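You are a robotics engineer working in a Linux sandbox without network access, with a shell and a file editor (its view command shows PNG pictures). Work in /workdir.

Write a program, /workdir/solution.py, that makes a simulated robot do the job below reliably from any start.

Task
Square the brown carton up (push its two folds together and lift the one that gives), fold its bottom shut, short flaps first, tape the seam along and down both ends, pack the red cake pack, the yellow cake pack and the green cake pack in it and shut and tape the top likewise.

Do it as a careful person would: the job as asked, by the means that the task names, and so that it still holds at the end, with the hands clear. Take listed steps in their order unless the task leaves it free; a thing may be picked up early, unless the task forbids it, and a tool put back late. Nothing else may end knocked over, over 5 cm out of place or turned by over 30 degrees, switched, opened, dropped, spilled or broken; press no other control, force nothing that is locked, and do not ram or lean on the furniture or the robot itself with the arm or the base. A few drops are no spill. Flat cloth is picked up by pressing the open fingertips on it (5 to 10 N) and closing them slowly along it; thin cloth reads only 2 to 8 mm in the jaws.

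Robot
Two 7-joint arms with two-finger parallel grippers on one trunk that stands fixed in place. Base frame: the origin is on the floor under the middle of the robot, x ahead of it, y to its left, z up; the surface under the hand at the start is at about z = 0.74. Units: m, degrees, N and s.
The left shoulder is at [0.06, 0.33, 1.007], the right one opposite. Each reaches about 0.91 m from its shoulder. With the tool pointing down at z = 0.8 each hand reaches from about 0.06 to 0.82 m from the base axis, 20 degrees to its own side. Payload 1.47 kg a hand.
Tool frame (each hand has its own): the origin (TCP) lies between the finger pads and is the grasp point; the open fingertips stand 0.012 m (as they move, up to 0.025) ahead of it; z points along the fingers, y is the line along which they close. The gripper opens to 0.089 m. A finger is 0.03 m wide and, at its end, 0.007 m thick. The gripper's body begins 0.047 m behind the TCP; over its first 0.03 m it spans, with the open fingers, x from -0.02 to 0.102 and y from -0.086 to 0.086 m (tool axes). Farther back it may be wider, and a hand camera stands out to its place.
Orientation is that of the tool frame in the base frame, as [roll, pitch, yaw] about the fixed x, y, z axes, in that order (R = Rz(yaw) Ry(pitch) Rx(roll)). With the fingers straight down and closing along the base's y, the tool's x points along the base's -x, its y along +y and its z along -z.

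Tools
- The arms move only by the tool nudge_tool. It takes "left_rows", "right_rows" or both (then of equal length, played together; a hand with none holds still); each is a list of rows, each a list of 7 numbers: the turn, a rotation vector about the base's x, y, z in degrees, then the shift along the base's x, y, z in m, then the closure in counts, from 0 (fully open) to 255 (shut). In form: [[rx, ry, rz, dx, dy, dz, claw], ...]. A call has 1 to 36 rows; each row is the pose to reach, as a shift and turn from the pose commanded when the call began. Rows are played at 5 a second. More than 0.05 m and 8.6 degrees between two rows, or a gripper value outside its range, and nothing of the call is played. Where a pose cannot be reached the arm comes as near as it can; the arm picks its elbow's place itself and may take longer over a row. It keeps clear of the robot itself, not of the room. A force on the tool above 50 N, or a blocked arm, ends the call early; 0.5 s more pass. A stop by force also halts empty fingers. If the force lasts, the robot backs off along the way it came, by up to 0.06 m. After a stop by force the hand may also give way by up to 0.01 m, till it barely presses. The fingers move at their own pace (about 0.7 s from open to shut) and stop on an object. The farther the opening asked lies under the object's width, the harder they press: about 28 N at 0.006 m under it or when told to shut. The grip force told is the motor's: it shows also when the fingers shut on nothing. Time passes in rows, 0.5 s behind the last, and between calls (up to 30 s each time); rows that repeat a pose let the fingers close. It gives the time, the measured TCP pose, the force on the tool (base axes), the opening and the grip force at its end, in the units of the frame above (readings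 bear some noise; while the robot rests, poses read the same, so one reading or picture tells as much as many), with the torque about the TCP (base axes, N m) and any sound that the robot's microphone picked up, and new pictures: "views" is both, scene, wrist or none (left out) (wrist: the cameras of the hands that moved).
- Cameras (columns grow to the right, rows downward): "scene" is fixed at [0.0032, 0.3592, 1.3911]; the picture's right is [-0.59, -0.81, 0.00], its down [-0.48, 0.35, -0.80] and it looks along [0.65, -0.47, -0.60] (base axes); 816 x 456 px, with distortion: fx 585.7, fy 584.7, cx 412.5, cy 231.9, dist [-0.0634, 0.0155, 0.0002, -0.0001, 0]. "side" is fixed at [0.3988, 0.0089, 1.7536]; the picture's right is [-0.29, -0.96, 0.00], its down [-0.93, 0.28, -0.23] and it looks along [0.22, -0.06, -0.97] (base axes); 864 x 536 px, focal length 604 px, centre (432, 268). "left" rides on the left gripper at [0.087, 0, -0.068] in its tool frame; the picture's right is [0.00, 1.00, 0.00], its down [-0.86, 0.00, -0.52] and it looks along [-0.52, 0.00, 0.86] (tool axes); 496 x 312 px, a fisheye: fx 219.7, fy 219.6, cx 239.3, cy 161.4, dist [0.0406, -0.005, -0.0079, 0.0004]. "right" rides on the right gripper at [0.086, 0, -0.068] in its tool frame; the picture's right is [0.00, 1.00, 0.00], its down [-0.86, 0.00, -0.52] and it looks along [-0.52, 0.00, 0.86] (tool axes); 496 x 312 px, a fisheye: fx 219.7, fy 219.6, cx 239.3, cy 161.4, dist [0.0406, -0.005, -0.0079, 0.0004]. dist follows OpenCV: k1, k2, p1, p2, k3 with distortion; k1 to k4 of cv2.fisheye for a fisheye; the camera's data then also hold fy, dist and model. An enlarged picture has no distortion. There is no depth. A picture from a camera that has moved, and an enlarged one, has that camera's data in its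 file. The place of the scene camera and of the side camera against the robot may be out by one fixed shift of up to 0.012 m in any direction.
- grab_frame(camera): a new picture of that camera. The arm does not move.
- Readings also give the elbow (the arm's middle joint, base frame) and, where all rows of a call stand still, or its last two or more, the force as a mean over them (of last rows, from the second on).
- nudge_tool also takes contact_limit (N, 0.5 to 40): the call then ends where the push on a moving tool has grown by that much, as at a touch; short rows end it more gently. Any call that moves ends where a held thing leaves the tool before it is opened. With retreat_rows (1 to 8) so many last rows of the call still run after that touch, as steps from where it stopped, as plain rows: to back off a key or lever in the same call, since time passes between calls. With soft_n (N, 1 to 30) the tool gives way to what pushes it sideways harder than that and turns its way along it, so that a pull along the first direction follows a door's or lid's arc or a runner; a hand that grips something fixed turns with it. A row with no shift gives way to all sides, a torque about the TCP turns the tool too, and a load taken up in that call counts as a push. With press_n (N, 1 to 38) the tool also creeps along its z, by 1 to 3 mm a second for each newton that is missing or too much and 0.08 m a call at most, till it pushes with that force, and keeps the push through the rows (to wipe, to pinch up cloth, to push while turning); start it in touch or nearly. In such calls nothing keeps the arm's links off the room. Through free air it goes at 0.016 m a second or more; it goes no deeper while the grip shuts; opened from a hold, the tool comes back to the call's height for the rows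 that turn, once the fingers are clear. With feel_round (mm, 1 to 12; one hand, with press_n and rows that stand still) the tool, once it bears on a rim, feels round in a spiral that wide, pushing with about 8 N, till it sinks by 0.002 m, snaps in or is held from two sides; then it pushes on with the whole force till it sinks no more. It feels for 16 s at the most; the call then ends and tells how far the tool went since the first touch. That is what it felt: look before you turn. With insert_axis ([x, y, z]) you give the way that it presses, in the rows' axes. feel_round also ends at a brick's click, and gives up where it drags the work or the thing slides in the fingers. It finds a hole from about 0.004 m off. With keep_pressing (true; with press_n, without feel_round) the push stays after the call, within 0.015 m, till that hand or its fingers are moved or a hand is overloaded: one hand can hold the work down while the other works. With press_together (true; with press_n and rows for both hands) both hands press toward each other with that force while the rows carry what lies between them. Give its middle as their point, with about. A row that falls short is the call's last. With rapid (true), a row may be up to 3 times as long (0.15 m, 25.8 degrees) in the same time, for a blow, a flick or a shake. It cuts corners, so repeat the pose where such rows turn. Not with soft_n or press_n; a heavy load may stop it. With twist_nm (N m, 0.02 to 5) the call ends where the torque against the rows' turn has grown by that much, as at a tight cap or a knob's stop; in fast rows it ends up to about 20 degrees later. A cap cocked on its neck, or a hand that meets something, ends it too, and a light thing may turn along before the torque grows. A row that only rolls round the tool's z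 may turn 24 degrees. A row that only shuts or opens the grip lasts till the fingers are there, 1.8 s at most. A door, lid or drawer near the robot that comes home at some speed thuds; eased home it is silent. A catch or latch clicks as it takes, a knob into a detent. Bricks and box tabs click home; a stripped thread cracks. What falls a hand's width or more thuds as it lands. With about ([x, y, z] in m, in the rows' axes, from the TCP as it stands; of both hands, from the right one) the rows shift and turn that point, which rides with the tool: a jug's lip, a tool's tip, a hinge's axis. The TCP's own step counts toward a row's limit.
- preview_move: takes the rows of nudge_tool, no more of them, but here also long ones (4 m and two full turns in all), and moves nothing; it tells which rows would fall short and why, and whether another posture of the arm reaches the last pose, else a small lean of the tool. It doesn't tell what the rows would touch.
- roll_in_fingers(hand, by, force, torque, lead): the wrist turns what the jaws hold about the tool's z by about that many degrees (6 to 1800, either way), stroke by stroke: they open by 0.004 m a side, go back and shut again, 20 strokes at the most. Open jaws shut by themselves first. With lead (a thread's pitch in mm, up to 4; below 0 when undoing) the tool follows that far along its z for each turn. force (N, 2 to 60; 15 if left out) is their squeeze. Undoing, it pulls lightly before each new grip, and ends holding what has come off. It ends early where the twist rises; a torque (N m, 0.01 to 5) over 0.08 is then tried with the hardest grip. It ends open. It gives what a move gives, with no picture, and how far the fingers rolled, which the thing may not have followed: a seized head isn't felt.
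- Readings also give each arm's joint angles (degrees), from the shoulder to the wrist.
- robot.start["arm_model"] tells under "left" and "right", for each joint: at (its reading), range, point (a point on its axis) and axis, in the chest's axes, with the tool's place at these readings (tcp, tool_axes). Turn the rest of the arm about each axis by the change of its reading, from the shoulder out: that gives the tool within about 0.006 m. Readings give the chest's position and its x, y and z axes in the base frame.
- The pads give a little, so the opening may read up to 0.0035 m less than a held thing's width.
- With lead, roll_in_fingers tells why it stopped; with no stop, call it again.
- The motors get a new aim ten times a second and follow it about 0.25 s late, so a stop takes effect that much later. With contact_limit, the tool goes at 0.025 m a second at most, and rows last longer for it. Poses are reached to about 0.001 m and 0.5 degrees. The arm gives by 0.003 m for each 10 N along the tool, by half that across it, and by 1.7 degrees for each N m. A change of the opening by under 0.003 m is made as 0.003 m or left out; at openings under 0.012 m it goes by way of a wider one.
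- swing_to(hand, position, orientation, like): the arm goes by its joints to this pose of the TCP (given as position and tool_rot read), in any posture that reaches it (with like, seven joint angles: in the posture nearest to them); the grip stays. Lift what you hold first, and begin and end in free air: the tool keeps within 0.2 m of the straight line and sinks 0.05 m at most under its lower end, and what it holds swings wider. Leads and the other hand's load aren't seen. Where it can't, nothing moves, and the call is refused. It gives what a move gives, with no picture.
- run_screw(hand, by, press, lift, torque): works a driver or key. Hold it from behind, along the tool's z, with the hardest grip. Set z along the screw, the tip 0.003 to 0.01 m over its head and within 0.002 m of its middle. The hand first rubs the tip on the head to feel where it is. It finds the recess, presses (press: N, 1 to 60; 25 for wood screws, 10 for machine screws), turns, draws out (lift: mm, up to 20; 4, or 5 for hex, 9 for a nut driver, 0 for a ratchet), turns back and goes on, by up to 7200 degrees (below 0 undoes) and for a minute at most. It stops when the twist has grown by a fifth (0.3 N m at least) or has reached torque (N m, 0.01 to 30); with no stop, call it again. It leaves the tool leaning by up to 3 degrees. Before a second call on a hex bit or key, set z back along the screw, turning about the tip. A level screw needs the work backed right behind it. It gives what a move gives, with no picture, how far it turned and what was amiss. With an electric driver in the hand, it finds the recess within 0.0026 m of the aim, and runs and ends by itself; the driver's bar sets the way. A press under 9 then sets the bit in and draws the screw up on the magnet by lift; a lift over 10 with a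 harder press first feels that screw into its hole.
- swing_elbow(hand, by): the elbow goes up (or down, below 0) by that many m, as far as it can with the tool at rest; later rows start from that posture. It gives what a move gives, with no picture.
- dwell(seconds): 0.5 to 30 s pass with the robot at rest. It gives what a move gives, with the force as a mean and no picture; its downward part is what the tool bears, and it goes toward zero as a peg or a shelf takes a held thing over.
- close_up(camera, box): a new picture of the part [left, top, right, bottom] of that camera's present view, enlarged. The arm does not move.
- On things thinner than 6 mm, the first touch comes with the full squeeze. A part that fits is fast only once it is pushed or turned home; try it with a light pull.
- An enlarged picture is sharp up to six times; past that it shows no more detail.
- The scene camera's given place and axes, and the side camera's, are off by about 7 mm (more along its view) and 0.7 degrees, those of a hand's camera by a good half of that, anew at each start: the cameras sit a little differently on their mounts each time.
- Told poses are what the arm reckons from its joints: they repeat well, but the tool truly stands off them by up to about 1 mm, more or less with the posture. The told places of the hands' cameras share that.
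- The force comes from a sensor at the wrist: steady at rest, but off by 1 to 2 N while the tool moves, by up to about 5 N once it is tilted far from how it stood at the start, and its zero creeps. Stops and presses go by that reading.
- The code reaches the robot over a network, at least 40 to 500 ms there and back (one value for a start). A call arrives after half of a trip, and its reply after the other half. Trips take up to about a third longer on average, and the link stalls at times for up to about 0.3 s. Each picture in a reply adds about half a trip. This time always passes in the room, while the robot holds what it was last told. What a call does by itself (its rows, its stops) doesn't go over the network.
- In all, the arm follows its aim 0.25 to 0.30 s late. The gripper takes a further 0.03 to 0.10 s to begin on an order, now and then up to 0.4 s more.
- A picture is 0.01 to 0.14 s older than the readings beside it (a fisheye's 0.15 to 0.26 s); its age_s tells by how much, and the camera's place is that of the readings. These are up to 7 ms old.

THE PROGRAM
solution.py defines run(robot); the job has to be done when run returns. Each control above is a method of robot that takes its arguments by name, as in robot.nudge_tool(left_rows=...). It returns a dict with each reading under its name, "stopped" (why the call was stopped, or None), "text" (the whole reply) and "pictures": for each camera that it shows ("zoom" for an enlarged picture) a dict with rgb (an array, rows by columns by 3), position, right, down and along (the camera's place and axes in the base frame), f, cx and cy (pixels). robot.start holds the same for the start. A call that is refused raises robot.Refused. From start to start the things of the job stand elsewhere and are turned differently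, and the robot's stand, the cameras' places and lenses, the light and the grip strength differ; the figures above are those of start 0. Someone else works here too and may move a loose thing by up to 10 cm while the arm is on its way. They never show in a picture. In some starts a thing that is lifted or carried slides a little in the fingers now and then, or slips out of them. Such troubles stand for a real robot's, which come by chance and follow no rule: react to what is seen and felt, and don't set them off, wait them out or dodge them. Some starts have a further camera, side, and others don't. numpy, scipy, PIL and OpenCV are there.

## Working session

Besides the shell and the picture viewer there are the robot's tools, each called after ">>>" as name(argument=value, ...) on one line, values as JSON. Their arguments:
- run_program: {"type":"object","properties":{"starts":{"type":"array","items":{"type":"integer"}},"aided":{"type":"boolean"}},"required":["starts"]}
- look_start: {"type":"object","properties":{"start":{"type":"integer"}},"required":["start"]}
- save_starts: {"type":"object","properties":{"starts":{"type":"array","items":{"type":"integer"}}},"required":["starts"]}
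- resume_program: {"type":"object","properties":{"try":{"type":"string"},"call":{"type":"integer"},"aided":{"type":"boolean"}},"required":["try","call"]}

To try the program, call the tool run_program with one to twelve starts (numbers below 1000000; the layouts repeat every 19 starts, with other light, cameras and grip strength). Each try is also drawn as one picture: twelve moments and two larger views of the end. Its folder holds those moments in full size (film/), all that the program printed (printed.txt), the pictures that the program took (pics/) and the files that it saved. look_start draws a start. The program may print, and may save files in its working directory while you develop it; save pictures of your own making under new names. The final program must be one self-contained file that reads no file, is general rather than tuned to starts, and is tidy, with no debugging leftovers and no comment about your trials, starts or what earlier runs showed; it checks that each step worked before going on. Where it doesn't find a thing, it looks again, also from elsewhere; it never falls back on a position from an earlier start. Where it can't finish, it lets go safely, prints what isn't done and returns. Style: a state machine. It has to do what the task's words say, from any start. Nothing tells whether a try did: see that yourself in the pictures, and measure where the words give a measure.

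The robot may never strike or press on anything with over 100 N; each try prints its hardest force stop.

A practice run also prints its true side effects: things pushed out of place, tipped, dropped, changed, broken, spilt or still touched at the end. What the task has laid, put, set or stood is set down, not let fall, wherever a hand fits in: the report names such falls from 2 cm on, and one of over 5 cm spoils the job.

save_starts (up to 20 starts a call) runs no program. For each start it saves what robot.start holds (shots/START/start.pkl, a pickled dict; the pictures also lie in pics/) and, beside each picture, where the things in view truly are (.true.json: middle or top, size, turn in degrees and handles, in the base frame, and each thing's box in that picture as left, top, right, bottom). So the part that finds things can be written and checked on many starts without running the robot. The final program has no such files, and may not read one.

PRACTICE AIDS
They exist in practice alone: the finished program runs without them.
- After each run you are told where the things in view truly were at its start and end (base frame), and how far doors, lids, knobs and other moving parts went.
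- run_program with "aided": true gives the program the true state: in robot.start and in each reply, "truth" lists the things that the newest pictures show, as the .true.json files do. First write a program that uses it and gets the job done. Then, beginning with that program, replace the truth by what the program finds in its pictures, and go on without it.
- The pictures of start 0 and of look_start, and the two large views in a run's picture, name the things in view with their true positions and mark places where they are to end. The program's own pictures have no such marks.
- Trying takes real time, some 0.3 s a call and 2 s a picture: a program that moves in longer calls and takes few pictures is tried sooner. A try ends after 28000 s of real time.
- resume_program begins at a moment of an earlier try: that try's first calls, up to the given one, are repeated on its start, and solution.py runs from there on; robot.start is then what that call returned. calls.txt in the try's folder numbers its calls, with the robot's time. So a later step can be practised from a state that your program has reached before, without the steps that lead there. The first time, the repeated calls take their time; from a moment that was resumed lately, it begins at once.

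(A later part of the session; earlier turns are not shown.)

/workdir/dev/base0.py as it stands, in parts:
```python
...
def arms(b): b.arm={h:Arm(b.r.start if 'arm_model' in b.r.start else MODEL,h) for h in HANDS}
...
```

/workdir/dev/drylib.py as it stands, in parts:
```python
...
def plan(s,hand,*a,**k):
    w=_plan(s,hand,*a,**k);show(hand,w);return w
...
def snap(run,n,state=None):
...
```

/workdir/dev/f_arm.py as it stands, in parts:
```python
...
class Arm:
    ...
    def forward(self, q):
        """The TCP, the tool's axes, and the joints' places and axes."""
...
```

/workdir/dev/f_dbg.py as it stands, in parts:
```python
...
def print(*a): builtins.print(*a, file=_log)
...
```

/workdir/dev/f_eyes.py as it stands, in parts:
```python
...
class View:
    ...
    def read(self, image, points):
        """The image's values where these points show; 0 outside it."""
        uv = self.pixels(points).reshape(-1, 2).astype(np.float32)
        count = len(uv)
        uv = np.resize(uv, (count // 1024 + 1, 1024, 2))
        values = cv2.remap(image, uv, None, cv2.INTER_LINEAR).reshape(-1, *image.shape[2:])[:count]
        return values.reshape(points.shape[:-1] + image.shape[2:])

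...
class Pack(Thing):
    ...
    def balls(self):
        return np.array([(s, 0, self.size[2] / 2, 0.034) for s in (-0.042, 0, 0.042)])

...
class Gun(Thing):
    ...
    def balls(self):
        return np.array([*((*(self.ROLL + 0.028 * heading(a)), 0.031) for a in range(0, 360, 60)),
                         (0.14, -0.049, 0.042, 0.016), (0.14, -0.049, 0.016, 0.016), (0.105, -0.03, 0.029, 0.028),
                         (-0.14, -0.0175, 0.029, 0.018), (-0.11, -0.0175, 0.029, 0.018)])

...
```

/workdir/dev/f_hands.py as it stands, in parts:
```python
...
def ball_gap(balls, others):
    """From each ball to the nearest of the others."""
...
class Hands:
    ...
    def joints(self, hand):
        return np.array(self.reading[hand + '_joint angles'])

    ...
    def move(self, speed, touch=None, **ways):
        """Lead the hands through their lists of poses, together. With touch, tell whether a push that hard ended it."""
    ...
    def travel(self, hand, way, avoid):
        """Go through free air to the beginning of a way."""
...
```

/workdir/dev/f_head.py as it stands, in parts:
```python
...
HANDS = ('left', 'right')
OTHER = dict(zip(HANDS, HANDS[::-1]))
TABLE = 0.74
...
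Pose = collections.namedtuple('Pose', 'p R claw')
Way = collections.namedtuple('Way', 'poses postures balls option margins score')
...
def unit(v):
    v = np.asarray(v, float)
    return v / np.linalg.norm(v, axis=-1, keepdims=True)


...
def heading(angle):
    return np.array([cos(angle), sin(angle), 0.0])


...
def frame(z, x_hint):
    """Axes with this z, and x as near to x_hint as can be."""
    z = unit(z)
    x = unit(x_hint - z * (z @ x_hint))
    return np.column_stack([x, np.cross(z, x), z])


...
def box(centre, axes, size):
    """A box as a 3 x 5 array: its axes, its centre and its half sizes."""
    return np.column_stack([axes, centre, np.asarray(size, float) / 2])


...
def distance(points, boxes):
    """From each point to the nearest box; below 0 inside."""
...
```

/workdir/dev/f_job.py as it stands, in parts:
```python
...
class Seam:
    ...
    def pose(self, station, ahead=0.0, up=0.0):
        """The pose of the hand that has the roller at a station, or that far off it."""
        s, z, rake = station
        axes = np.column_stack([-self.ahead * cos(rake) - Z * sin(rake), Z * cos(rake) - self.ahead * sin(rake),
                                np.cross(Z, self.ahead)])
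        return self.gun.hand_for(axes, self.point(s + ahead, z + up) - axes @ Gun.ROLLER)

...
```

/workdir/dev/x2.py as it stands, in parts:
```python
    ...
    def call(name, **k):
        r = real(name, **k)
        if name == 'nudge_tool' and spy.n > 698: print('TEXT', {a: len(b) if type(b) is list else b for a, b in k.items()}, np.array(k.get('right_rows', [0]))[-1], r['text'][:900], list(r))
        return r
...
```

```bash
cd /workdir; sed -n 760,1044p dev/f_job.py; cat dev/f_arm.py
```

```text
        return 'take_gun'

    # ------------------------------------------------------------------------------------------ taping

    def firm_grip(self):
        """The grip that has the gun's handle in the jaws and the palm behind it."""
        return Held(self.gun, 'right', [-0.075, -0.0175, 0.03], 48)

    def gun_grasps(self):
        held, gun = self.firm_grip(), self.gun
        return self.hands.plans('right', [()], lambda: [held.hand_for(*gun.pose(), 60, z) for z in (0.1, 0.055, 0, 0.02, 0.045)],
                                self.room(gun), seeds=80)

    def taping_ways(self, held):
        """The seam, the gun's way along it, and the left hand's ways to hold the flaps: first astride, then beside it.

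        The more the gun is raked at the first wall, the better it presses."""
        hands, carton = self.hands, self.carton
        across, room, shut = carton.level_axes()[1], self.room(carton, self.gun), carton.folded(90, 90, 90)

        def pin(s, toward, tilt, facing):
            out = turn(Z, toward) @ seam.ahead
            R = frame(lean(out, tilt), turn(Z, facing) @ out)
            return [tips_on(seam.point(s, z) + (0.05 + z / 3) * across, Z, R, 225) for z in (0.04, 0.004, 0)]

        def straddle(s, tilt, side):
            R = frame(lean(seam.ahead, tilt), side * seam.ahead)
            return [tips_on(seam.point(s, z), Z, R, claw) for z, claw in ((0.1, 0), (0.05, 20), (0.02, 95), (0, 95))]

        ways = hands.plans('right', [(112,), (100,), (88,)], lambda rake: Seam(carton, held, rake).route(), room, seeds=80)
        for way in sorted(ways, key=lambda way: -way.score - 0.03 * way.option[0])[:4]:
            seam = Seam(carton, held, *way.option)
            with contextlib.suppress(Trouble):
                second = hands.plan('left', itertools.product((-0.03, 0, 0.03, 0.06, 0.08), (-25, -40, -55, -70, -90),
                                                              (25, 38, 50, 60), (0, 180)),
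                                    pin, room, [shut] * 3, [np.vstack(way.balls[6:])] * 3)
                first = hands.plan('left', itertools.product((0.06, 0.075), (25, 35, 45), (-1, 1)), straddle, room,
                                   [carton.folded(90, a, a) for a in (50, 50, 75, 90)], [np.vstack(way.balls[:7])] * 4,
                                   second.postures[0])
                return seam, way, first, second
        raise Trouble('the arms have no clear way along the seam')

    def take_gun(self):
        """Take the gun in a posture from which it can be carried low to the carton."""
        hands, held = self.hands, self.firm_grip()
        self.look(self.carton)
        require(self.carton.numbers[6:].min() > 25, 'a long flap stands up again')
        self.look(self.gun, ['right'], (60, 90, 120, 150))
        ways = self.gun_grasps()
        with hands.laden('right', held.balls()):
            way = hands.handiest('right', ways, self.taping_ways(held)[1].postures[0], self.room(self.gun), -1)
        self.pick_up(held, way, 255)
        return 'tape'

    def lay(self, seam, stations, inward, zero):
        """Roll the tape on from the first of these stations to the last, and once more if it is not heard to unroll."""
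        hands, widest = self.hands, seam.gun.squeezed + 0.0006
        for again in (True, False):
            hands.heard = ''
            hands.press('right', inward, seam.FORCE, zero, seam.give(stations[0], inward), widest)
            for last, station in zip(stations, stations[1:]):
                give = seam.give(station, inward)
                depth = (hands.aim['right'].p - seam.pose(last).p) @ inward + seam.FORCE * (give - seam.give(last, inward))
                hands.move(0.035, right=[shifted(seam.pose(station), depth * inward)])
                hands.press('right', inward, seam.FORCE, zero, give, widest)
            if 'rip' in hands.heard or not again:
                return
            hands.move(0.05, right=[shifted(seam.pose(station), -0.004 * inward) for station in stations[::-1]])
            self.feel()

    def tape(self):
        """One strip: up the right wall, along the seam and down the left wall, while the left hand holds the flaps."""
        hands, carton = self.hands, self.carton
        self.feel()
        seam, way, first, second = self.taping_ways(self.held)
        ahead = seam.ahead
        self.approach(left=first, right=way)
        self.confirm(carton, 'left')
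        self.feel()
        zero = hands.force('left')
        hands.move(0.06, left=first.poses[1:])
        hands.press('left', -Z, 20, zero)

        hands.move(0.08, right=[*seam.route()[:2], seam.pose(seam.up[0], -0.004)])
        self.lay(seam, seam.up, ahead, hands.force('right'))
        hands.move(0.04, right=[seam.pose(seam.up[1], -0.002), seam.pose(seam.up[1], 0, 0.017), seam.pose(seam.over[0], -0.007, 0.004),
                                seam.pose(seam.over[0], 0, 0.004)])
        zero = hands.force('right')
        self.lay(seam, seam.over[:3], -Z, zero)
        hands.shift('left', 0.05 * Z + 0.02 * ahead, 0.06)
        hands.travel('left', second, [*self.room(carton), *carton.folded(90, 90, 90)])
        hands.move(0.06, left=second.poses[1:2])
        hands.press('left', -Z, 20, hands.force('left'))
        self.lay(seam, seam.over[2:], -Z, zero)
        hands.move(0.04, right=[seam.pose(seam.over[-1], 0.012, 0.002), seam.pose(seam.down[0], 0.003, 0.016), seam.pose(seam.down[0], 0.004)])
        self.lay(seam, seam.down, -ahead, hands.force('right'))
        hands.heard = ''
        hands.move(0.05, right=[seam.pose(seam.down[1], 0.005), *seam.route()[-2:]])
        for extra in (0.13, 0.16):
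            if 'snap' not in hands.heard:
                hands.move(0.05, right=[seam.pose(seam.down[1], 0.025, extra)])
        hands.move(0.08, left=second.poses[:1])
        self.expect((90,) * 4, (1, 1, 8, 8))
        return 'return_gun'

    def return_gun(self):
        self.park('left')
        self.put_back()
        return 'check_tape'

    def check_tape(self):
        """The flaps have to lie flat, with tape all along the seam and down both end walls; else another strip follows."""
        carton, along = self.carton, self.carton.level_axes()[0]
        self.watch(tilts=(20, 30), left=(carton.middle(), bearing(-along) + np.array([-15, 0, 15])),
                   right=(carton.middle(), -bearing(along) + np.array([0, 20, 40])))
        views = self.views(*HANDS)
        sighting = self.sight(views, carton)
        require(sighting.found() and sighting.is_shut(), 'the carton is not seen shut')
        carton.become(sighting)
        (along, across), top = carton.level_axes(), carton.middle() + (LONG_HINGE + BOARD / 2) * Z
        seam = top + np.linspace(-0.096, 0.096, 12)[:, None] * along
        taped = [*np.any([view.shows_tape(seam, across) for view in views], axis=0)]
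        for view, out in zip(views, (-along, along)):
            taped += [*view.shows_tape(top + (LENGTH / 2 + BOARD) * out - np.array([[0.016], [0.028], [0.04]]) * Z, across)]
        print('taped', np.array(taped, int))
        self.count['strips', self.ends_taped] += 1
        if not all(taped) and self.count['strips', self.ends_taped] < 3:
            return 'take_gun'
        if not all(taped):
            print('Not done: the tape is not seen to stick all along its way')
        self.ends_taped = 1 + carton.other_end_shut
        return 'done' if carton.other_end_shut else 'turn_over'

    # ------------------------------------------------------------------------------------------ packing

    def spread_flaps(self):
        """Bend both long flaps outward, so that the hand and its camera fit in between them."""
        hands, carton = self.hands, self.carton
        self.look(carton)
        if self.astray():
            return 'take_stock'
        if carton.numbers[6:].max() < -15 or self.count['spreads'] >= 3:
            return 'check_packs'
        self.count['spreads'] += 1
        along, across = carton.level_axes()

        def plans(hand, flap, out, side):
            begin = carton.numbers[4 + flap]
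            angles = np.linspace(begin + 12, -45 - 8 * self.count['spreads'], 7)

            def make(early, late, sideways, facing):
                poses = [flap_pose(carton, flap, a, frame(lean(out, np.interp(a, [-55, 10], [late, early]), side, sideways),
                                                          turn(Z, facing) @ out), 255, -1, 0.012 * side @ along, 0.05) for a in angles]
                return [shifted(poses[0], 0.07 * Z), *poses]

            return hands.plans(hand, itertools.product((-8, 0), (0, 15), (15, 25, 35), (0, -45, 45, -90, 90)), make,
                               self.room(carton), [carton.folded(0, min(a, begin), min(a, begin)) for a in (begin, *angles)])

        ways = hands.pair(plans('left', NEAR, -across, -along), plans('right', FAR, across, along))
        self.approach(**ways)
        self.confirm(carton, *HANDS)
        hands.move(0.06, **{h: ways[h].poses[1:] for h in HANDS})
        hands.wait(2)
        hands.move(0.06, **{h: [shifted(hands.aim[h], 0.08 * Z)] for h in HANDS})
        self.expect((*carton.numbers[4:6], -24, -24), (4, 4, 12, 12))
        return 'spread_flaps'

    def contents(self):
        return [pack for pack in self.packs if pack.colour in self.packed]

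    def note_pack(self, pack):
        """Note whether a pack lies in the carton, and where."""
        along, across = (axis @ (pack.middle() - self.carton.middle()) for axis in self.carton.level_axes())
        self.packed.pop(pack.colour, None)
        if abs(along) < LENGTH / 2 and abs(across) < WIDTH / 2:
            self.packed[pack.colour] = along
        pack.floor = 2 * BOARD * (pack.colour in self.packed)

    def in_the_way(self):
        """The packs in the carton that leave too little room in its middle, each with the end (-1, 1) that it belongs at."""
        packs = sorted(self.contents(), key=lambda pack: self.packed[pack.colour])
        ends = (-1, 1) if len(packs) == 2 else [np.sign(s) for s in self.packed.values()]
        return [(pack, end) for pack, end in zip(packs, ends) if end * self.packed[pack.colour] - pack.size[1] / 2 < 0.0435]

    def check_packs(self):
        """See how the packs lie in the carton."""
        carton = self.carton
        views = self.look(carton, tilts=(0, 8))
        for pack in self.contents():
            place = carton.middle() + self.packed[pack.colour] * carton.level_axes()[0]
            pack.numbers = np.array([*place[:2], carton.numbers[2] + 90])
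        for pack in self.contents():
            sighting = self.sight(views, pack)
            if sighting.found():
                pack.become(sighting)
            elif not pack.looks_right(views):
                self.look(pack, any_shape=True)
            self.note_pack(pack)
        if len(self.packed) == len(self.packs):
            return 'fold_short'
        return 'push_pack' if self.in_the_way() and self.count['pushes', len(self.packed)] < 3 else 'pack'

    def push_pack(self):
        """One hand pushes a pack to its end of the carton with shut fingers, while the other backs that wall."""
        hands, carton, (pack, end) = self.hands, self.carton, self.in_the_way()[0]
        self.count['pushes', len(self.packed)] += 1
        (along, across), here, room = carton.level_axes(), self.packed[pack.colour], self.room(carton)
        out, (pusher, backer) = end * along, HANDS[::int(end)]
        askew = abs(wrap(pack.numbers[2] - carton.numbers[2] + 90, 180))
        behind = min([pack.size[1] / 2 + 0.021 + 0.0003 * askew,
                      *(abs(s - here) / 2 for s in self.packed.values() if s != here)])
        stroke = LENGTH / 2 - pack.size[1] - 0.002 + behind - end * here

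        def push(side, pitch):
            R = frame(lean(-side * across, pitch), side * across)
            tips = pack.middle() + 0.004 * Z - behind * out - R[:, 2] * fingertip(255)
            return [Pose(tips + s * out + z * Z, R, 255) for s, z in ((0, 0.19), (0, 0.035), (0, 0), (stroke, 0))]

        def back(raised, side, aside):
            R = frame(-out * cos(raised) - Z * sin(raised), side * Z)
            wall = carton.middle() + (LENGTH / 2 + BOARD) * out + aside * across
            return [edge_at(wall + gap * out + z * Z, R, side, 85) for gap, z in ((0.045, 0.03), (0.002, 0))]

        ways = {pusher: hands.plans(pusher, itertools.product((-1, 1), (5, 11, 17, 24)), push, room, [carton.boxes()] * 4),
                backer: hands.plans(backer, itertools.product((25, 35, 45, 55), (-1, 1), (0, -0.02, 0.02)), back, room,
                                    [carton.boxes()] * 2)}
        ways = hands.pair(ways['left'], ways['right'])
        self.approach(**ways)
        self.confirm(carton, *HANDS)
        hands.move(0.08, **{h: ways[h].poses[1:2] for h in HANDS})
        above, _, beside, pushed = ways[pusher].poses
        require(not hands.move(0.03, touch=5, **{pusher: [beside]}), f'the fingers do not go down beside the {pack.name}')
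        hands.move(0.03, touch=5, **{pusher: [pushed]})
        hands.move(0.08, **{pusher: [shifted(hands.aim[pusher], z * Z - 0.025 * out) for z in (0, 0.19)],
                            backer: ways[backer].poses[:1]})
        self.packed[pack.colour] = end * (LENGTH - pack.size[1]) / 2
        return 'check_packs'

    def pack(self):
        """Put the next pack into the carton, crosswise and near to its middle."""
        hands, carton = self.hands, self.carton
        pack = next(pack for pack in self.packs if pack.colour not in self.packed)
        self.look(pack, ['left'], (60, 90, 120, 150))
        places = list(self.packed.values())
        s = np.mean(places) if len(places) == 2 else -0.018 if sum(places) > 0 else 0.018
        floor = carton.middle() + s * carton.level_axes()[0] - (SHORT_HINGE - BOARD / 2) * Z
        wide, opened, closed = (claw_for(pack.size[1] + gap) for gap in (0.024, 0.01, -0.004))

        def grasp(pitch, offset):
            return Held(pack, 'left', [offset, 0, pack.size[2] - 0.003], pitch)

        def way_in(held, side, claw):
            return [held.hand_for(turn(Z, carton.numbers[2] + side * 90), floor, claw, z) for z in (0.2, 0.13, 0.07, 0.012, 0)]

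        place = hands.plan('left', itertools.product((-1, 1), (12, 18, 24), (0, -0.012, 0.012)),
                           lambda side, *how: way_in(grasp(*how), side, opened),
                           self.room(carton, pack), [carton.boxes()] * 5)
        side, held = place.option[0], grasp(*place.option[1:])
        picks = hands.plans('left', [(0,), (180,)], lambda spin: [
            held.hand_for(turn(Z, pack.numbers[2] + spin), pack.pose()[1], wide, z) for z in (0.09, 0.04, 0, 0.02, 0.05)],
            self.room(pack), seeds=60)
        span, self.count['grasps', pack.colour] = pack.size[1] / 2 + 0.026, self.count['grasps', pack.colour] + 1
        gap = distance(footprints([pack.numbers], (-0.035, 0.035), (-span, span)), self.others(pack)).min()
        if not picks or gap < 0.004 * self.count['grasps', pack.colour]:
            self.slide_pack(pack, lambda body: shortfall(0.58 - self.reach('left', body.mean(1)), 0)
                            + shortfall(distance(body, self.others(pack)).min(1), 0.06))
            return 'pack'
        pack.numbers[2] += picks[0].option[0]
        self.pick_up(held, picks[0], closed)
        self.approach(left=place._replace(poses=way_in(held, side, closed)))
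        self.confirm(carton, *HANDS)
        self.feel()
        above, *_, down = way_in(held, side, closed)
        hands.move(0.06, left=[above])
        touched = hands.move(0.03, touch=3.5, left=[shifted(down, -0.012 * Z)])
        require(touched and hands.aim['left'].p[2] < down.p[2] + 0.012, f'the {pack.name} does not come to rest on the floor')
        self.unload(turn(Z, carton.numbers[2] + 90), floor)
        self.packed[pack.colour], pack.floor = s, 2 * BOARD
        hands.grip('left', opened)
        hands.move(0.08, left=[above._replace(claw=opened)])
        return 'check_packs'


def run(robot):
    Job(robot).run()


# ---------------------------------------------------------------------------------------------- arms

def opening(claw):
    return max(0.0888 - 0.000346 * claw, 0.0)


def claw_for(width):
    return int(np.clip(round((opening(0) - width) / 0.000346), 0, 255))


def fingertip(claw):
    """How far the fingertips stand ahead of the TCP."""
    return np.interp(claw, [0, 95, 140], [0.012, 0.022, 0.0245])


def hand_balls(claw):
    """Balls (x, y, z, radius) that stand for a hand, in its tool frame; the first FINGERS of them are the fingers."""
    half, tip = opening(claw) / 2, fingertip(claw)
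    wide, back = (np.interp(half, [0, 0.028, 0.044], values) for values in ([0.036, 0.061, 0.07], [0.052, 0.057, 0.068]))
    paired = [(-0.007, half + 0.003, tip - 0.008, 0.008), (0.007, half + 0.003, tip - 0.008, 0.008),
              (0, half + 0.002, tip - 0.035, 0.015), (0, wide, -back, 0.018), (0, (half + wide) / 2, -0.035, 0.015),
              (0, 0.031, -0.068, 0.022), (0, 0.024, -0.098, 0.029), (0, 0.018, -0.13, 0.035)]
    single = [(0, 0, -0.068, 0.022), (0, 0, -0.17, 0.043), (0, 0, -0.21, 0.043), (0, 0, -0.25, 0.043),
              (-0.034, 0, -0.1, 0.025), (0.087, 0, -0.068, 0.023), (0.058, 0, -0.105, 0.018)]
    return np.array([(x, s * y, z, r) for x, y, z, r in paired for s in (-1, 1)] + single)


FINGERS, LINKS = 6, 7


class Arm:
    """The kinematics of one arm, for many postures at once."""

    def __init__(self, start, hand):
        model, chest, origin = start['arm_model'][hand], np.array(start['chest axes']).T, np.array(start['chest position'])
        self.at, (self.low, self.high) = np.array(model['at']), np.array(model['range'], float).T
        self.points, self.axes = np.array(model['point']) @ chest.T + origin, unit(np.array(model['axis']) @ chest.T)
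        self.tcp = chest @ model['tcp'] + origin
        self.tool = Rotation.from_matrix(chest @ np.array(model['tool_axes']).T).as_matrix()
        self.crosses = np.array([np.cross(EYE, a) for a in self.axes])
        self.shoulder = self.points[1]
        q = np.random.default_rng(0).uniform(self.low, self.high, (8000, 7))
        joints = self.forward(q)[2]
        self.seeds = q[(joints[:, 3, 2] > 1.1) & (joints[:, 3, 0] > 0) & (joints[:, 5, 0] > 0.15) & (q[:, 3] > 60)]

    def forward(self, q):
        """The TCP, the tool's axes, and the joints' places and axes."""
        q = np.radians(np.atleast_2d(q) - self.at)[:, :, None, None]
        R, shift, joints, axes = np.tile(EYE, (len(q), 1, 1)), 0, [], []
        for i, K in enumerate(self.crosses):
            joints.append(R @ self.points[i] + shift)
            axes.append(R @ self.axes[i])
            R = R @ (EYE + np.sin(q[:, i]) * K + (1 - np.cos(q[:, i])) * (K @ K))
            shift = joints[-1] - R @ self.points[i]
        return R @ self.tcp + shift, R @ self.tool, np.stack(joints, 1), np.stack(axes, 1)

    def solve(self, p, R, q, steps=30):
        """Postures near to q for these poses, and by how much they miss them."""
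        q, low, high = np.array(np.atleast_2d(q), float), self.low + 3, self.high - 3
        for left in range(steps, -1, -1):
            tcp, tool, joints, axes = self.forward(q)
            miss = np.hstack([p - tcp, 0.25 * Rotation.from_matrix(R @ tool.transpose(0, 2, 1)).as_rotvec()])
            error = np.linalg.norm(miss, axis=1)
            if left == 0 or error.max() < 2e-4:
                return q, error
            moves = np.concatenate([np.cross(axes, tcp[:, None] - joints), 0.25 * axes], 2)
            for _ in range(2):
                damped = moves.transpose(0, 2, 1) @ moves + (1e-5 + 0.05 * error ** 2)[:, None, None] * np.eye(6)
                step = (moves @ np.linalg.solve(damped, miss[..., None]))[..., 0]
                moves = moves * ~(((q <= low) & (step < 0)) | ((q >= high) & (step > 0)))[..., None]
            q = np.clip(q + np.degrees(step / np.maximum(2 * np.abs(step).max(1, keepdims=True), 1)), low, high)

    def balls(self, q, claw, load=()):
        """Balls for the hand, for what it holds, and for the arm (the wrist last but two, the elbow last)."""
        tcp, tool, joints, _ = self.forward(q)
        own = np.array([*hand_balls(claw), *load])
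        elbow, wrist = joints[:, 3], joints[:, 5]
        links = [((wrist + tcp - 0.247 * tool[:, :, 2]) / 2, 0.05), (0.75 * wrist + 0.25 * elbow, 0.052),
                 ((wrist + elbow) / 2, 0.055), (0.25 * wrist + 0.75 * elbow, 0.065), (wrist, 0.062),
                 ((elbow + self.shoulder) / 2, 0.075), (elbow, 0.075)]
        centres = np.concatenate([tcp[:, None] + own[:, :3] @ tool.transpose(0, 2, 1), np.stack([c for c, _ in links], 1)], 1)
        return np.dstack([centres, np.tile([*own[:, 3], *(r for _, r in links)], (len(tcp), 1))])

    def ease(self, q, balls):
        """How far the joints are from their stops, and the arm from being stretched or cramped; 1 is ample."""
        wrist, elbow = balls[:, -3, :3], balls[:, -1, :3]
        stops = np.min([*(q - self.low).T, *(self.high - q).T, np.abs(q[:, 5]) + 5], axis=0) - 3
        stretch = np.min([0.649 - np.linalg.norm(wrist - self.shoulder, axis=1), elbow[:, 0] + 0.04, elbow[:, 2] - 1.04], axis=0)
        return stops / 20, stretch / 0.04
```

```bash
cd /workdir; export OMP_NUM_THREADS=1; cat dev/d1.py; cat dev/p0.py; cat dev/f_head.py | sed -n 1,142p
```

```text
# d1.py RUN CALL [-x -v -s] : dry-run one state from a snapshot
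exec(open('/workdir/dev/drylib.py').read())
a=[x for x in sys.argv[1:] if x[0]!='-']
r,j,state=snap(a[0],int(a[1]),*a[2:3]);print(state,*map(tell,[*j.loose(),j.leaflet]),'edge',j.table[:,0].min().round(3),'spot',j.work_spot())
try: print(getattr(j,state)())
except Trouble as e: print('TROUBLE',e)
print(notes)
import pickle,sys,time,json,glob
for f in ('f_head','f_eyes','f_arm'): exec(open(f'/workdir/dev/{f}.py').read())
sys.path.insert(0,'/workdir/dev');from lay import things
np.set_printoptions(precision=3,suppress=True,linewidth=170)
def draw(view,things,others=(),scale=1):
    im=cv2.resize(view.picture['rgb'],None,fx=scale,fy=scale,interpolation=cv2.INTER_CUBIC);im=(im*(0.55+0.45*cv2.resize(view.free,None,fx=scale,fy=scale))[...,None]).astype(np.uint8)
    for t in things:
        B=t.boxes();P=t.mark_points(B,np.arange(len(t.marks)))[0]
        w,_,_=t.sight(view,others,3)
        for k,u in enumerate(view.pixels(P)):
            c=tuple(int(x) for x in np.clip((u+.5)*scale-.5,-9,9999).round())
            cv2.circle(im,c,1 if k in w else 0,(255,255,0) if k in w else (255,0,255),-1)
    return im
def save(ims,cols,f='/workdir/v/a.png'):
    ims=list(ims)+[0*ims[0]]*(-len(ims)%cols)
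    cv2.imwrite(f,np.vstack([np.hstack(ims[i:i+cols]) for i in range(0,len(ims),cols)])[...,::-1])
"""Square up a flat carton, fold and tape its bottom, pack three cake packs in it, fold and tape its top.

The job is a state machine (class Job). Below it lie the two arms with a clearance model and a planner
(Arm, Hands), and the eyes, which fit models made of boxes to the hand cameras' pictures (View, Thing).
Lengths are in metres, angles in degrees, forces in newtons, all in the base frame unless said otherwise.
"""
import collections
import contextlib
import copy
import functools
import itertools
import re

import cv2
import numpy as np
from scipy.sparse.csgraph import dijkstra
from scipy.spatial.transform import Rotation

X, Y, Z = EYE = np.eye(3)
HANDS = ('left', 'right')
OTHER = dict(zip(HANDS, HANDS[::-1]))
TABLE = 0.74

# The carton: length and width between its folds, the board, the flaps, and how far their hinges lie from its middle.
LENGTH, WIDTH, BOARD, FLAP = 0.210, 0.160, 0.003, 0.081
LONG_HINGE, SHORT_HINGE = 0.0457, 0.0417
PACK = np.array([0.135, 0.056, 0.038])
PACKS = ('red', 'yellow', 'green')
LEFT, RIGHT, NEAR, FAR = range(4)

Pose = collections.namedtuple('Pose', 'p R claw')
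Way = collections.namedtuple('Way', 'poses postures balls option margins score')


class Trouble(Exception):
    """A step did not come out as it should."""


def require(condition, otherwise):
    if not condition:
        raise Trouble(otherwise)


# ---------------------------------------------------------------------------------------------- geometry

def sin(angle):
    return np.sin(np.radians(angle))


def cos(angle):
    return np.cos(np.radians(angle))


def unit(v):
    v = np.asarray(v, float)
    return v / np.linalg.norm(v, axis=-1, keepdims=True)


def turn(axis, angle):
    K = np.cross(EYE, unit(axis))
    return EYE + sin(angle) * K + (1 - cos(angle)) * K @ K


def heading(angle):
    return np.array([cos(angle), sin(angle), 0.0])


def bearing(v):
    return np.degrees(np.arctan2(v[1], v[0]))


def wrap(angle, period=360):
    return (angle + period / 2) % period - period / 2


def shortfall(value, wanted):
    return np.maximum(wanted - value, 0)


def frame(z, x_hint):
    """Axes with this z, and x as near to x_hint as can be."""
    z = unit(z)
    x = unit(x_hint - z * (z @ x_hint))
    return np.column_stack([x, np.cross(z, x), z])


def lean(toward, angle, also_toward=X, also_angle=0):
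    """The tool's z when it points down and the wrist leans over in one or two level directions."""
    return unit(-Z - toward * sin(angle) / cos(angle) - also_toward * sin(also_angle) / cos(also_angle))


def box(centre, axes, size):
    """A box as a 3 x 5 array: its axes, its centre and its half sizes."""
    return np.column_stack([axes, centre, np.asarray(size, float) / 2])


def placed(boxes, axes, origin):
    boxes = np.array(boxes, float)
    boxes[:, :, :4] = axes @ boxes[:, :, :4]
    boxes[:, :, 3] += origin
    return boxes


def disc(centre, radius, height):
    return [box(centre, turn(Z, a), [2.01 * radius * cos(11.25), 2.01 * radius * sin(11.25), height])
            for a in np.arange(0, 180, 22.5)]


def corners(boxes):
    signs = np.array(list(itertools.product((-1, 1), repeat=3)))
    return np.concatenate([b[:, 3] + (signs * b[:, 4]) @ b[:, :3].T for b in boxes])


def distance(points, boxes):
    """From each point to the nearest box; below 0 inside."""
    least = np.ones(points.shape[:-1])
    for b in boxes:
        out = np.abs((points - b[:, 3]) @ b[:, :3]) - b[:, 4]
        deepest = np.maximum(np.maximum(out[..., 0], out[..., 1]), out[..., 2])
        out = np.maximum(out, 0)
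        least = np.minimum(least, np.sqrt(np.einsum('...i,...i', out, out)) + np.minimum(deepest, 0))
    return least


def inside(points, outline):
    """How far within a convex outline on the table the points lie."""
    normals = unit((np.roll(outline, -1, 0) - outline) @ [[0, 1], [-1, 0]])
    normals *= np.sign((outline.mean(0) - outline[0]) @ normals[0])
    return (points[..., :2] @ normals.T - (outline * normals).sum(1)).min(-1)


def first_hit(origin, rays, boxes):
    """How far each ray goes before it meets a box."""
    least = np.full(len(rays), np.inf)
    for b in boxes:
        start, pace = (origin - b[:, 3]) @ b[:, :3], rays @ b[:, :3] + 1e-12
        one, other = (-b[:, 4] - start) / pace, (b[:, 4] - start) / pace
        enter, leave = np.minimum(one, other).max(1), np.maximum(one, other).min(1)
        least = np.where((enter <= leave) & (enter > 0), np.minimum(least, enter), least)
    return least
```

```bash
cd /workdir; cat dev/dry.py; sed -n '/\[81[5-9]\]/,/\[83[0-2]\]/p' runs/052_start10/log.txt | cut -c1-170 | head -30
```

```text
exec(open('/workdir/dev/drylib.py').read())
for i in [int(a) for a in sys.argv[1:] if a[0]!='-'] or range(19):
    t0=time.time();r,j=setup(i)
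    state='make_room';spot=None
    try:
        while state not in (UNTIL,'done'):
            if V: print('  ',state,'t=%.0f'%r.t,j.carton.numbers[:4])
            if state=='square': flat=j.carton.numbers[:3].copy()
            if state=='fold_short': spot=j.carton.numbers[:3].copy()
            was=state;state=getattr(j,state)()
            if r.err>.002: notes.append(f'{was} err{r.err:.3f}')
            r.err=0
    except Trouble as e: notes.append(f'STOP in {state}: {e}')
    print(i,'slides',j.count['slides'],'drags',j.count['drags'],'flat',flat,'spot',spot,'t=%.0f swung=%.0f cpu=%.0f'%(r.t,r.swung,time.time()-t0),'; '.join(notes),flush=True)
      [815] nudge t=1320 L[ 0.494 -0.008  0.86 ] F[-4.3  6.7 19.7] w0.0112 g1 
      [816] nudge t=1320 R[ 0.457 -0.122  1.062] F[0.6 1.1 0.6] w0.0220 g21 
      [817] nudge t=1321 R[ 0.457 -0.122  1.062] F[0.6 1.5 3.4] w0.0220 g21 
      [818] nudge t=1324 R[ 0.434 -0.045  1.052] F[0.6 0.8 3.2] w0.0220 g21 heard=rip, rip
      [819] nudge t=1328 R[0.409 0.04  1.033] F[0.6 1.  2.8] w0.0220 g21 heard=rip, rip
      [820] nudge t=1330 R[0.389 0.11  1.011] F[0.8 0.2 3.3] w0.0220 g21 heard=rip
      [821] nudge t=1332 R[0.384 0.128 1.015] F[ 0.9  0.9 -3.4] w0.0220 g21 
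      [822] nudge t=1333 R[0.385 0.124 1.015] F[ 0.6  1.  -3.6] w0.0220 g21 
      [823] nudge t=1334 R[0.386 0.12  1.015] F[ 0.4  0.9 -3.5] w0.0220 g21 
      [824] nudge t=1335 R[0.388 0.117 1.015] F[ 0.5  0.7 -3.8] w0.0220 g20 
      [825] nudge t=1336 R[0.389 0.113 1.016] F[ 0.   1.7 -1.5] w0.0220 g21 
      [826] nudge t=1337 R[0.391 0.107 1.016] F[ 0.7  0.8 -1.4] w0.0220 g20 
tape: the right hand did not meet what it was to press on
== recover call 826 t=1337 cpu=198
      [827] nudge t=1340 L[0.498 0.003 0.957] F[-0.6  1.   0.1] w0.0105 g0 R[0.378 0.113 1.125] F[ 0.5  0.9 -3.6] w0.0220 g21 heard=snap
      [829] swing right [  92.   13.  -17.   94.  -56.   88. -131.] -> [ 80. -56. -58. 143. -90.  76. -80.] 5.7s gaps 0.040 0.018 GOT [ 76. -52. -58. 143. -88.  71. -80.]
   true [834] C[ 0.46  -0.119  0.787] O[ 0.459 -0.119] yaw -73.9 up [0. 1. 0.] tilt 0.0 th 89.3 bb=90 bt=90 fb=90 ft=90 lb=90 lt=90 rt=90 red[0.492, -0.19, 0.766]-163 yel
   feel [-0.001  0.001 -2.01   0.003] q0.64/81
      [835] nudge t=1353 R[ 0.524 -0.516  0.786] F[ 0.5  0.8 -3.4] w0.0220 g21 
      [836] nudge t=1355 R[ 0.524 -0.517  0.769] F[ 0.6  0.9 -2.1] w0.0220 g20 stopped=stopped in row 7 (right hand): the force on the tool changed by as much as was aske
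      [837] nudge t=1356 R[ 0.523 -0.517  0.768] F[0.7 0.8 0.6] w0.0467 g0 
      [838] nudge t=1358 R[ 0.523 -0.516  0.869] F[0.6 0.7 0.5] w0.0467 g0 
== take_stock call 838 t=1358 cpu=200
      [841] nudge t=1363 L[ 0.384 -0.076  1.068] F[-0.3 -0.1 -0.7] w0.0887 g0 
      [844] swing right [  71.  -36. -112.  145.  -53.   -8.   -7.] -> [ 130.   24. -130.  115.   29.   83.   84.] 5.0s gaps 0.036 0.070 GOT [ 125.   28. -127.  115.   32
      [845] nudge t=1370 R[ 0.458 -0.207  1.068] F[0.5 0.5 0.6] w0.0887 g0 
   true [847, 848] C[ 0.46  -0.12   0.787] O[ 0.459 -0.119] yaw -73.9 up [ 0.  1. -0.] tilt 0.0 th 89.3 bb=90 bt=90 fb=90 ft=90 lb=90 lt=90 rb=90 rt=90 red[0.492, -0.19, 
   fit Gun[ 0.595 -0.487][6.941 0.    0.    0.   ] q0.92/46
   fit Carton[ 0.458 -0.119][-73.9  89.5  90.   90.   88.   88.2] q0.95/253
== check_tape call 848 t=1371 cpu=206
```

```bash
cd /workdir; export OMP_NUM_THREADS=1; cat dev/drylib.py; cat > dev/d5.py <<'E'
exec(open('/workdir/dev/drylib.py').read())
r,j,state=snap('052_start15',637)
H=j.hands
qr=np.array([-70.6, -43.2, 135.3, 93.0, 144.8, -57.7, 52.9]);ql=np.array([-27.2, 68.7, 70.2, 106.7, -0.6, 30.7, -89.0])
for load in ((),H.load['right']):
  A=H.arms['right'].balls(qr,255,load)[0];B=H.arms['left'].balls(ql,225)[0]
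  D=np.linalg.norm(A[:,None,:3]-B[:,:3],axis=-1)-A[:,None,3]-B[:,3]
  for k in np.argsort(D.ravel())[:6]:
    a,b=np.unravel_index(k,D.shape);print(a-len(A),b-len(B),D[a,b].round(3),A[a],B[b])
  print()
print(H.arms['right'].forward(qr)[2][0],H.arms['left'].forward(ql)[2][0])
E
python3 dev/d5.py
```

```text
import pickle,sys,time,traceback
for f in ('f_head','f_eyes','f_arm','f_hands','f_job'): exec(compile(open(f'/workdir/dev/{f}.py').read(),f,'exec'))
exec(open('/workdir/dev/explain.py').read())
np.set_printoptions(precision=2,suppress=True,linewidth=170)
V='-v' in sys.argv;X_='-x' in sys.argv;UNTIL=([a[2:] for a in sys.argv if a.startswith('-u')]+['done'])[0]
class Fake:
    class Refused(Exception): pass
    def __init__(s,i):
        s.start=pickle.load(open(f'/workdir/shots/{i}/start.pkl','rb'));s.arms={h:Arm(s.start,h) for h in HANDS}
        s.q={h:np.array(s.start[h+'_joint angles']) for h in HANDS};s.t=0;s.err=0
    def reply(s):
        r={'stopped':None}
        for h in HANDS:
            (p,),(R,),_,_=s.arms[h].forward(s.q[h])
            r.update({h+'_position':p,h+'_tool_rot':Rotation.from_matrix(R).as_euler('xyz',degrees=True),h+'_joint angles':s.q[h],h+'_force':[0,0,0],h+'_width':.05,h+'_finger_force':0})
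        return r
    def dwell(s,seconds): s.t+=seconds;return s.reply()
    def swing_to(s,hand,position,like,orientation): s.t+=1.5+np.abs(s.q[hand]-like).max()/90;s.q[hand]=np.array(like);return s.reply()
    def nudge_tool(s,contact_limit=None,**k):
        for n,rows in k.items():
            h=n[:-5];(p,),(R,),_,_=s.arms[h].forward(s.q[h])
            if contact_limit: rows=rows[:max(1,len(rows)*11//20)]
            for r in rows[2::3]+rows[-1:]:
                (s.q[h],),(e,)=s.arms[h].solve(p+r[3:6],Rotation.from_rotvec(r[:3],degrees=True).as_matrix()@R,s.q[h],10);s.err=max(s.err,e)
        s.t+=len(rows)/5+.6;r=s.reply()
        if contact_limit: r['stopped']='row %d force as was asked'%len(rows)
        return r
def require(c,m):
    if not c and 'no clear way' in m: raise Trouble(m)
Hands.press=lambda s,h,d,f,z,*a:0.004
Job.views=lambda s,*h:[]
def sight(s,views,t,*a):
    t.quality,t.seen=1,99;return t
Job.sight=sight;Job.confirm=lambda s,*a:None;Job.feel=lambda s:None;Job.gripping=lambda s:True;View.shows_tape=None
def check_tape(s):
    s.ends_taped=1+s.carton.other_end_shut;return 'done' if s.carton.other_end_shut else 'turn_over'
Job.check_tape=check_tape
_expect=Job.expect
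Job.expect=lambda s,f,g:_expect(s,[-30 if a==-24 else a for a in f],g)
_plans=Hands.plans;_plan=Hands.plan;_pair=Hands.pair;notes=[];last={}
def plans(s,hand,options,make,*a,**k):
    tag=f'{hand[0]}:{make.__qualname__.replace("Job.","").replace(".<locals>","")}';options=list(options);last[hand]=tag
    W=_plans(s,hand,options,make,*a,**k)
    if not W or W[0].margins.min()<.25:
        notes.append(tag+(' %s%.1f'%('cjre'[W[0].margins.argmin()],W[0].margins.min()) if W else ' NONE'))
        if X_: print('    ',tag);explain(s,hand,options,make,*a,**k,top=1 if W else 3)
    return W
def show(h,w):
    if V and 'watch' not in last[h]: print('    ',last[h],w.option,w.margins,w.postures[0].round(0))
def plan(s,hand,*a,**k):
    w=_plan(s,hand,*a,**k);show(hand,w);return w
def pair(a,b):
    c=_pair(a,b);g=ball_gap(np.vstack(c['left'].balls),np.vstack(c['right'].balls)).min()
    for h in c: show(h,c[h])
    m=min(g/.03,*(w.margins.min() for w in c.values()))
    if V: print('     gap %.3f'%g)
    if m<.25: notes.append('pair %s %.1f'%(last['left'],m))
    return c
Hands.plans=plans;Hands.plan=plan;Hands.pair=staticmethod(pair)
_swing=Hands.swing
L=pickle.load(open('/workdir/v/layouts.pkl','rb'))
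def setup(i):
    r=Fake(i);j=Job(r);W,table=L[i];j.table=table.reshape(-1,2).astype(float);notes.clear();j.hands.table=j.table
    for t,v in zip([j.carton,*j.packs,j.gun,j.leaflet],W.values()): t.numbers[:len(v)]=v
    return r,j
def swing(s,h,q,*a):
    q0=s.joints(h);d=np.abs(q-q0).max()
    if '-s' in sys.argv: print('        swing',h,q0.round(0),q.round(0),'%.0f'%d)
    s.robot.swung=getattr(s.robot,'swung',0)+d;_swing(s,h,q,*a)
Hands.swing=swing
_d=open('/workdir/dev/f_dbg.py').read();exec(_d[_d.index('def plain'):_d.index('class Spy')]);exec(_d[_d.index('def tell'):_d.index('def snapshot')])
sys.path.insert(0,'/workdir');from go import load
def snap(run,n,state=None):
    d=[x for x in load(run) if x['kind']=='state' and x['n']==n and state in (None,x['state'])][-1]
    r=Fake(0);r.start.update(d['model']);r.arms={h:Arm(r.start,h) for h in HANDS};j=Job(r)
    j.__dict__.update(unplain(d['job'][0]));j.hands.__dict__.update(unplain(d['job'][1]));j.hands.table=j.table
    same={t.name:t for t in (j.carton,j.gun,*j.packs)}
    if j.held: j.held.thing=same[j.held.thing.name]
    if j.slipped: j.slipped=same[j.slipped.name]
    for h in HANDS:
        if 'joints' in d: r.q[h]=d['joints'][h]
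        else: r.q[h]=j.hands.plan(h,[()],lambda:[j.hands.aim[h]],[j.SLAB],seeds=80).postures[0]
    j.hands.reading=r.reply();notes.clear()
    return r,j,d['state']
-3 -2 0.051 [0.18 0.19 1.07 0.06] [0.2  0.37 1.05 0.07]
-30 -3 0.064 [0.39 0.06 0.96 0.01] [0.5  0.13 0.98 0.06]
-29 -3 0.064 [0.39 0.06 0.95 0.01] [0.5  0.13 0.98 0.06]
-28 -3 0.077 [0.38 0.05 0.95 0.01] [0.5  0.13 0.98 0.06]
-27 -3 0.077 [0.38 0.05 0.95 0.01] [0.5  0.13 0.98 0.06]
-26 -3 0.077 [0.36 0.06 0.97 0.01] [0.5  0.13 0.98 0.06]

-18 -23 0.02 [ 0.42 -0.05  0.88  0.03] [ 0.49 -0.04  0.88  0.02]
-17 -23 0.023 [ 0.42 -0.06  0.91  0.03] [ 0.49 -0.04  0.88  0.02]
-18 -19 0.031 [ 0.42 -0.05  0.88  0.03] [ 0.5  -0.03  0.89  0.02]
-17 -19 0.031 [ 0.42 -0.06  0.91  0.03] [ 0.5  -0.03  0.89  0.02]
-13 -23 0.033 [ 0.41 -0.02  0.88  0.03] [ 0.49 -0.04  0.88  0.02]
-18 -21 0.037 [ 0.42 -0.05  0.88  0.03] [ 0.5  -0.06  0.88  0.01]

[[ 0.06 -0.33  1.01]
 [ 0.06 -0.33  1.01]
 [-0.01 -0.14  1.22]
 [ 0.02 -0.1   1.2 ]
 [ 0.18  0.19  1.07]
 [ 0.18  0.19  1.07]
 [ 0.25  0.09  1.04]] [[0.06 0.33 1.01]
 [0.06 0.33 1.01]
 [0.3  0.45 1.11]
 [0.33 0.41 1.1 ]
 [0.5  0.13 0.98]
 [0.5  0.13 0.98]
 [0.55 0.03 0.93]]
```

```bash
cd /workdir; export OMP_NUM_THREADS=1; cat go.py | head -50; cat > dev/x7.py <<'E'
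def EXTRA(job, spy):
    H = job.hands
    def survey():
        rng = np.random.default_rng(int(abs(H.joints('left')[0]) * 100))
        avoid = [job.SLAB, box([0.6, 0, TABLE], EYE, [0.9, 1.6, 0.2]), box([1.0, 0, TABLE], EYE, [0.5, 1.6, 0.6])]
        pool = {}
        for h in HANDS:
            arm = H.arms[h]; q = rng.uniform(arm.low + 8, arm.high - 8, (150000, 7)); p, R, J, _ = arm.forward(q)
            q = q[(R[:, 2, 2] < -.3) & (p[:, 2] < 1.15) & (p[:, 2] > .9) & (p[:, 0] > .25) & (np.abs(p[:, 1]) < .3) & (J[:, 3, 2] > 1.05) & (J[:, 3, 0] > -.02) & (q[:, 3] > 60) & (q[:, 3] < 150)]
            B = arm.balls(q, 225); ok = ((distance(B[..., :3], avoid) - B[..., 3]).min(1) > .03) & (B[..., 0].min(1) > 0)
            pool[h] = q[ok], B[ok]
        print({h: len(pool[h][0]) for h in HANDS})
        n = pool['left'][1].shape[1]
        part = np.array(['finger'] * 6 + ['knuckle'] * 4 + ['body'] * 7 + ['flange'] * 3 + ['body', 'cam', 'cam'] + ['wrist', 'fore', 'fore', 'fore', 'wrist', 'upper', 'elbow'])
        H.move(.1, **{h: [H.aim[h]._replace(claw=225)] * 2 for h in HANDS})
        seen = collections.Counter()
        for k in range(45):
            hand = HANDS[k % 2]; other = OTHER[hand]; cands = []
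            for _ in range(1500):
                i, j = rng.integers(len(pool[hand][0])), rng.integers(len(pool[other][0]))
                A, B = pool[hand][1][i], pool[other][1][j]
                D = np.linalg.norm(A[:, None, :3] - B[:, :3], axis=-1) - A[:, None, 3] - B[:, 3]
                a, b = np.unravel_index(D.argmin(), D.shape)
                if .07 < D[a, b] < .12 and part[a] not in ('upper', 'elbow'):
                    cands.append((seen[part[a], part[b]] + rng.uniform(0, 2) - 2 * (part[b] in ('upper', 'fore', 'elbow')), i, j, a, b, unit(B[b, :3] - A[a, :3])))
            _, i, j, a, b, d = min(cands); seen[part[a], part[b]] += 1
            try:
                def way(h, q):
                    p, R, _, _ = H.arms[h].forward(q)
                    return Way([Pose(p[0], R[0], 225)], q[None], H.arms[h].balls(q, 225), (), 0, 0)
                wo, wh = way(other, pool[other][0][j]), way(hand, pool[hand][0][i])
                if ball_gap(wo.balls, H.balls(hand)).min() < .07:
                    s = 1 if hand == 'left' else -1
                    H.travel(hand, H.plan(hand, [(a,) for a in range(0, 360, 45)], lambda f: [Pose(np.array([.4, .45 * s, 1.02]), frame(-Z, heading(f)), 225)], avoid), avoid)
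                H.travel(other, wo, avoid); H.travel(hand, wh, avoid)
                r = H.call('nudge_tool', **{hand + '_rows': [[0, 0, 0, *(d * s).tolist(), 225] for s in (.02, .03, *np.arange(.036, .14, .005))]})
                why = [f'{x}: {v}' for x, v in r.items() if 'reach' in x or 'short' in str(v)[:300] and x != 'text']
                print('PROBE', hand, part[a], part[b], H.joints('left').tolist(), H.joints('right').tolist(), '|', r['stopped'], why)
                H.aim[hand] = H.pose(hand)
                H.move(.15, **{hand: wh.poses})
            except (Trouble, spy.Refused) as e:
                print('trouble', e)
                H.aim = {h: H.pose(h) for h in HANDS}
        raise Halt
    job.survey = survey
E
./go.py -xdev/x7.py
```

```text
#!/usr/bin/env python3
"""go.py [RUN:STATE[:k]] [-sSTATE[:skip]]  -> solution.py with the shim; prints the call to resume from"""
import sys,glob,pickle,zlib,base64,os,py_compile
def load(run):
    out=[]
    with open(glob.glob(f'/workdir/runs/{run}*')[0]+'/dump.pkl','rb') as f:
        while True:
            try: out.append(pickle.load(f))
            except EOFError: return out
if __name__=='__main__':
    s=''.join(open(f'/workdir/dev/f_{f}.py').read() for f in 'head eyes arm hands job dbg'.split());stop={}
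    for a in sys.argv[1:]:
        if a.startswith('-s'): n,*k=a[2:].split(':');stop[n]=int(k[0]) if k else 0
        elif a.startswith('-x'): s+=open(f'/workdir/dev/{a[2:]}.py').read()
        else:
            run,state,*k=a.split(':');d=[x for x in load(run) if x['kind']=='state' and x['state']==state][int(k[0]) if k else 0]
            if len(k)>1: d['state']=k[1]
            s+='SNAP=%r\n'%base64.b64encode(zlib.compress(pickle.dumps(d)));print('resume',os.path.basename(glob.glob(f'/workdir/runs/{run}*')[0]),'call',d['n'])
    open('/workdir/solution.py','w').write(s+f'STOP={stop}\n');py_compile.compile('/workdir/solution.py',doraise=True)Traceback (most recent call last):
  File "/workdir/./go.py", line 14, in <module>
    elif a.startswith('-x'): s+=open(f'/workdir/dev/{a[2:]}.py').read()
                                ~~~~^^^^^^^^^^^^^^^^^^^^^^^^^^^^
FileNotFoundError: [Errno 2] No such file or directory: '/workdir/dev/dev/x7.py.py'
```

```bash
cd /workdir; ./go.py -xx7 && echo ok
```

```text
ok
```

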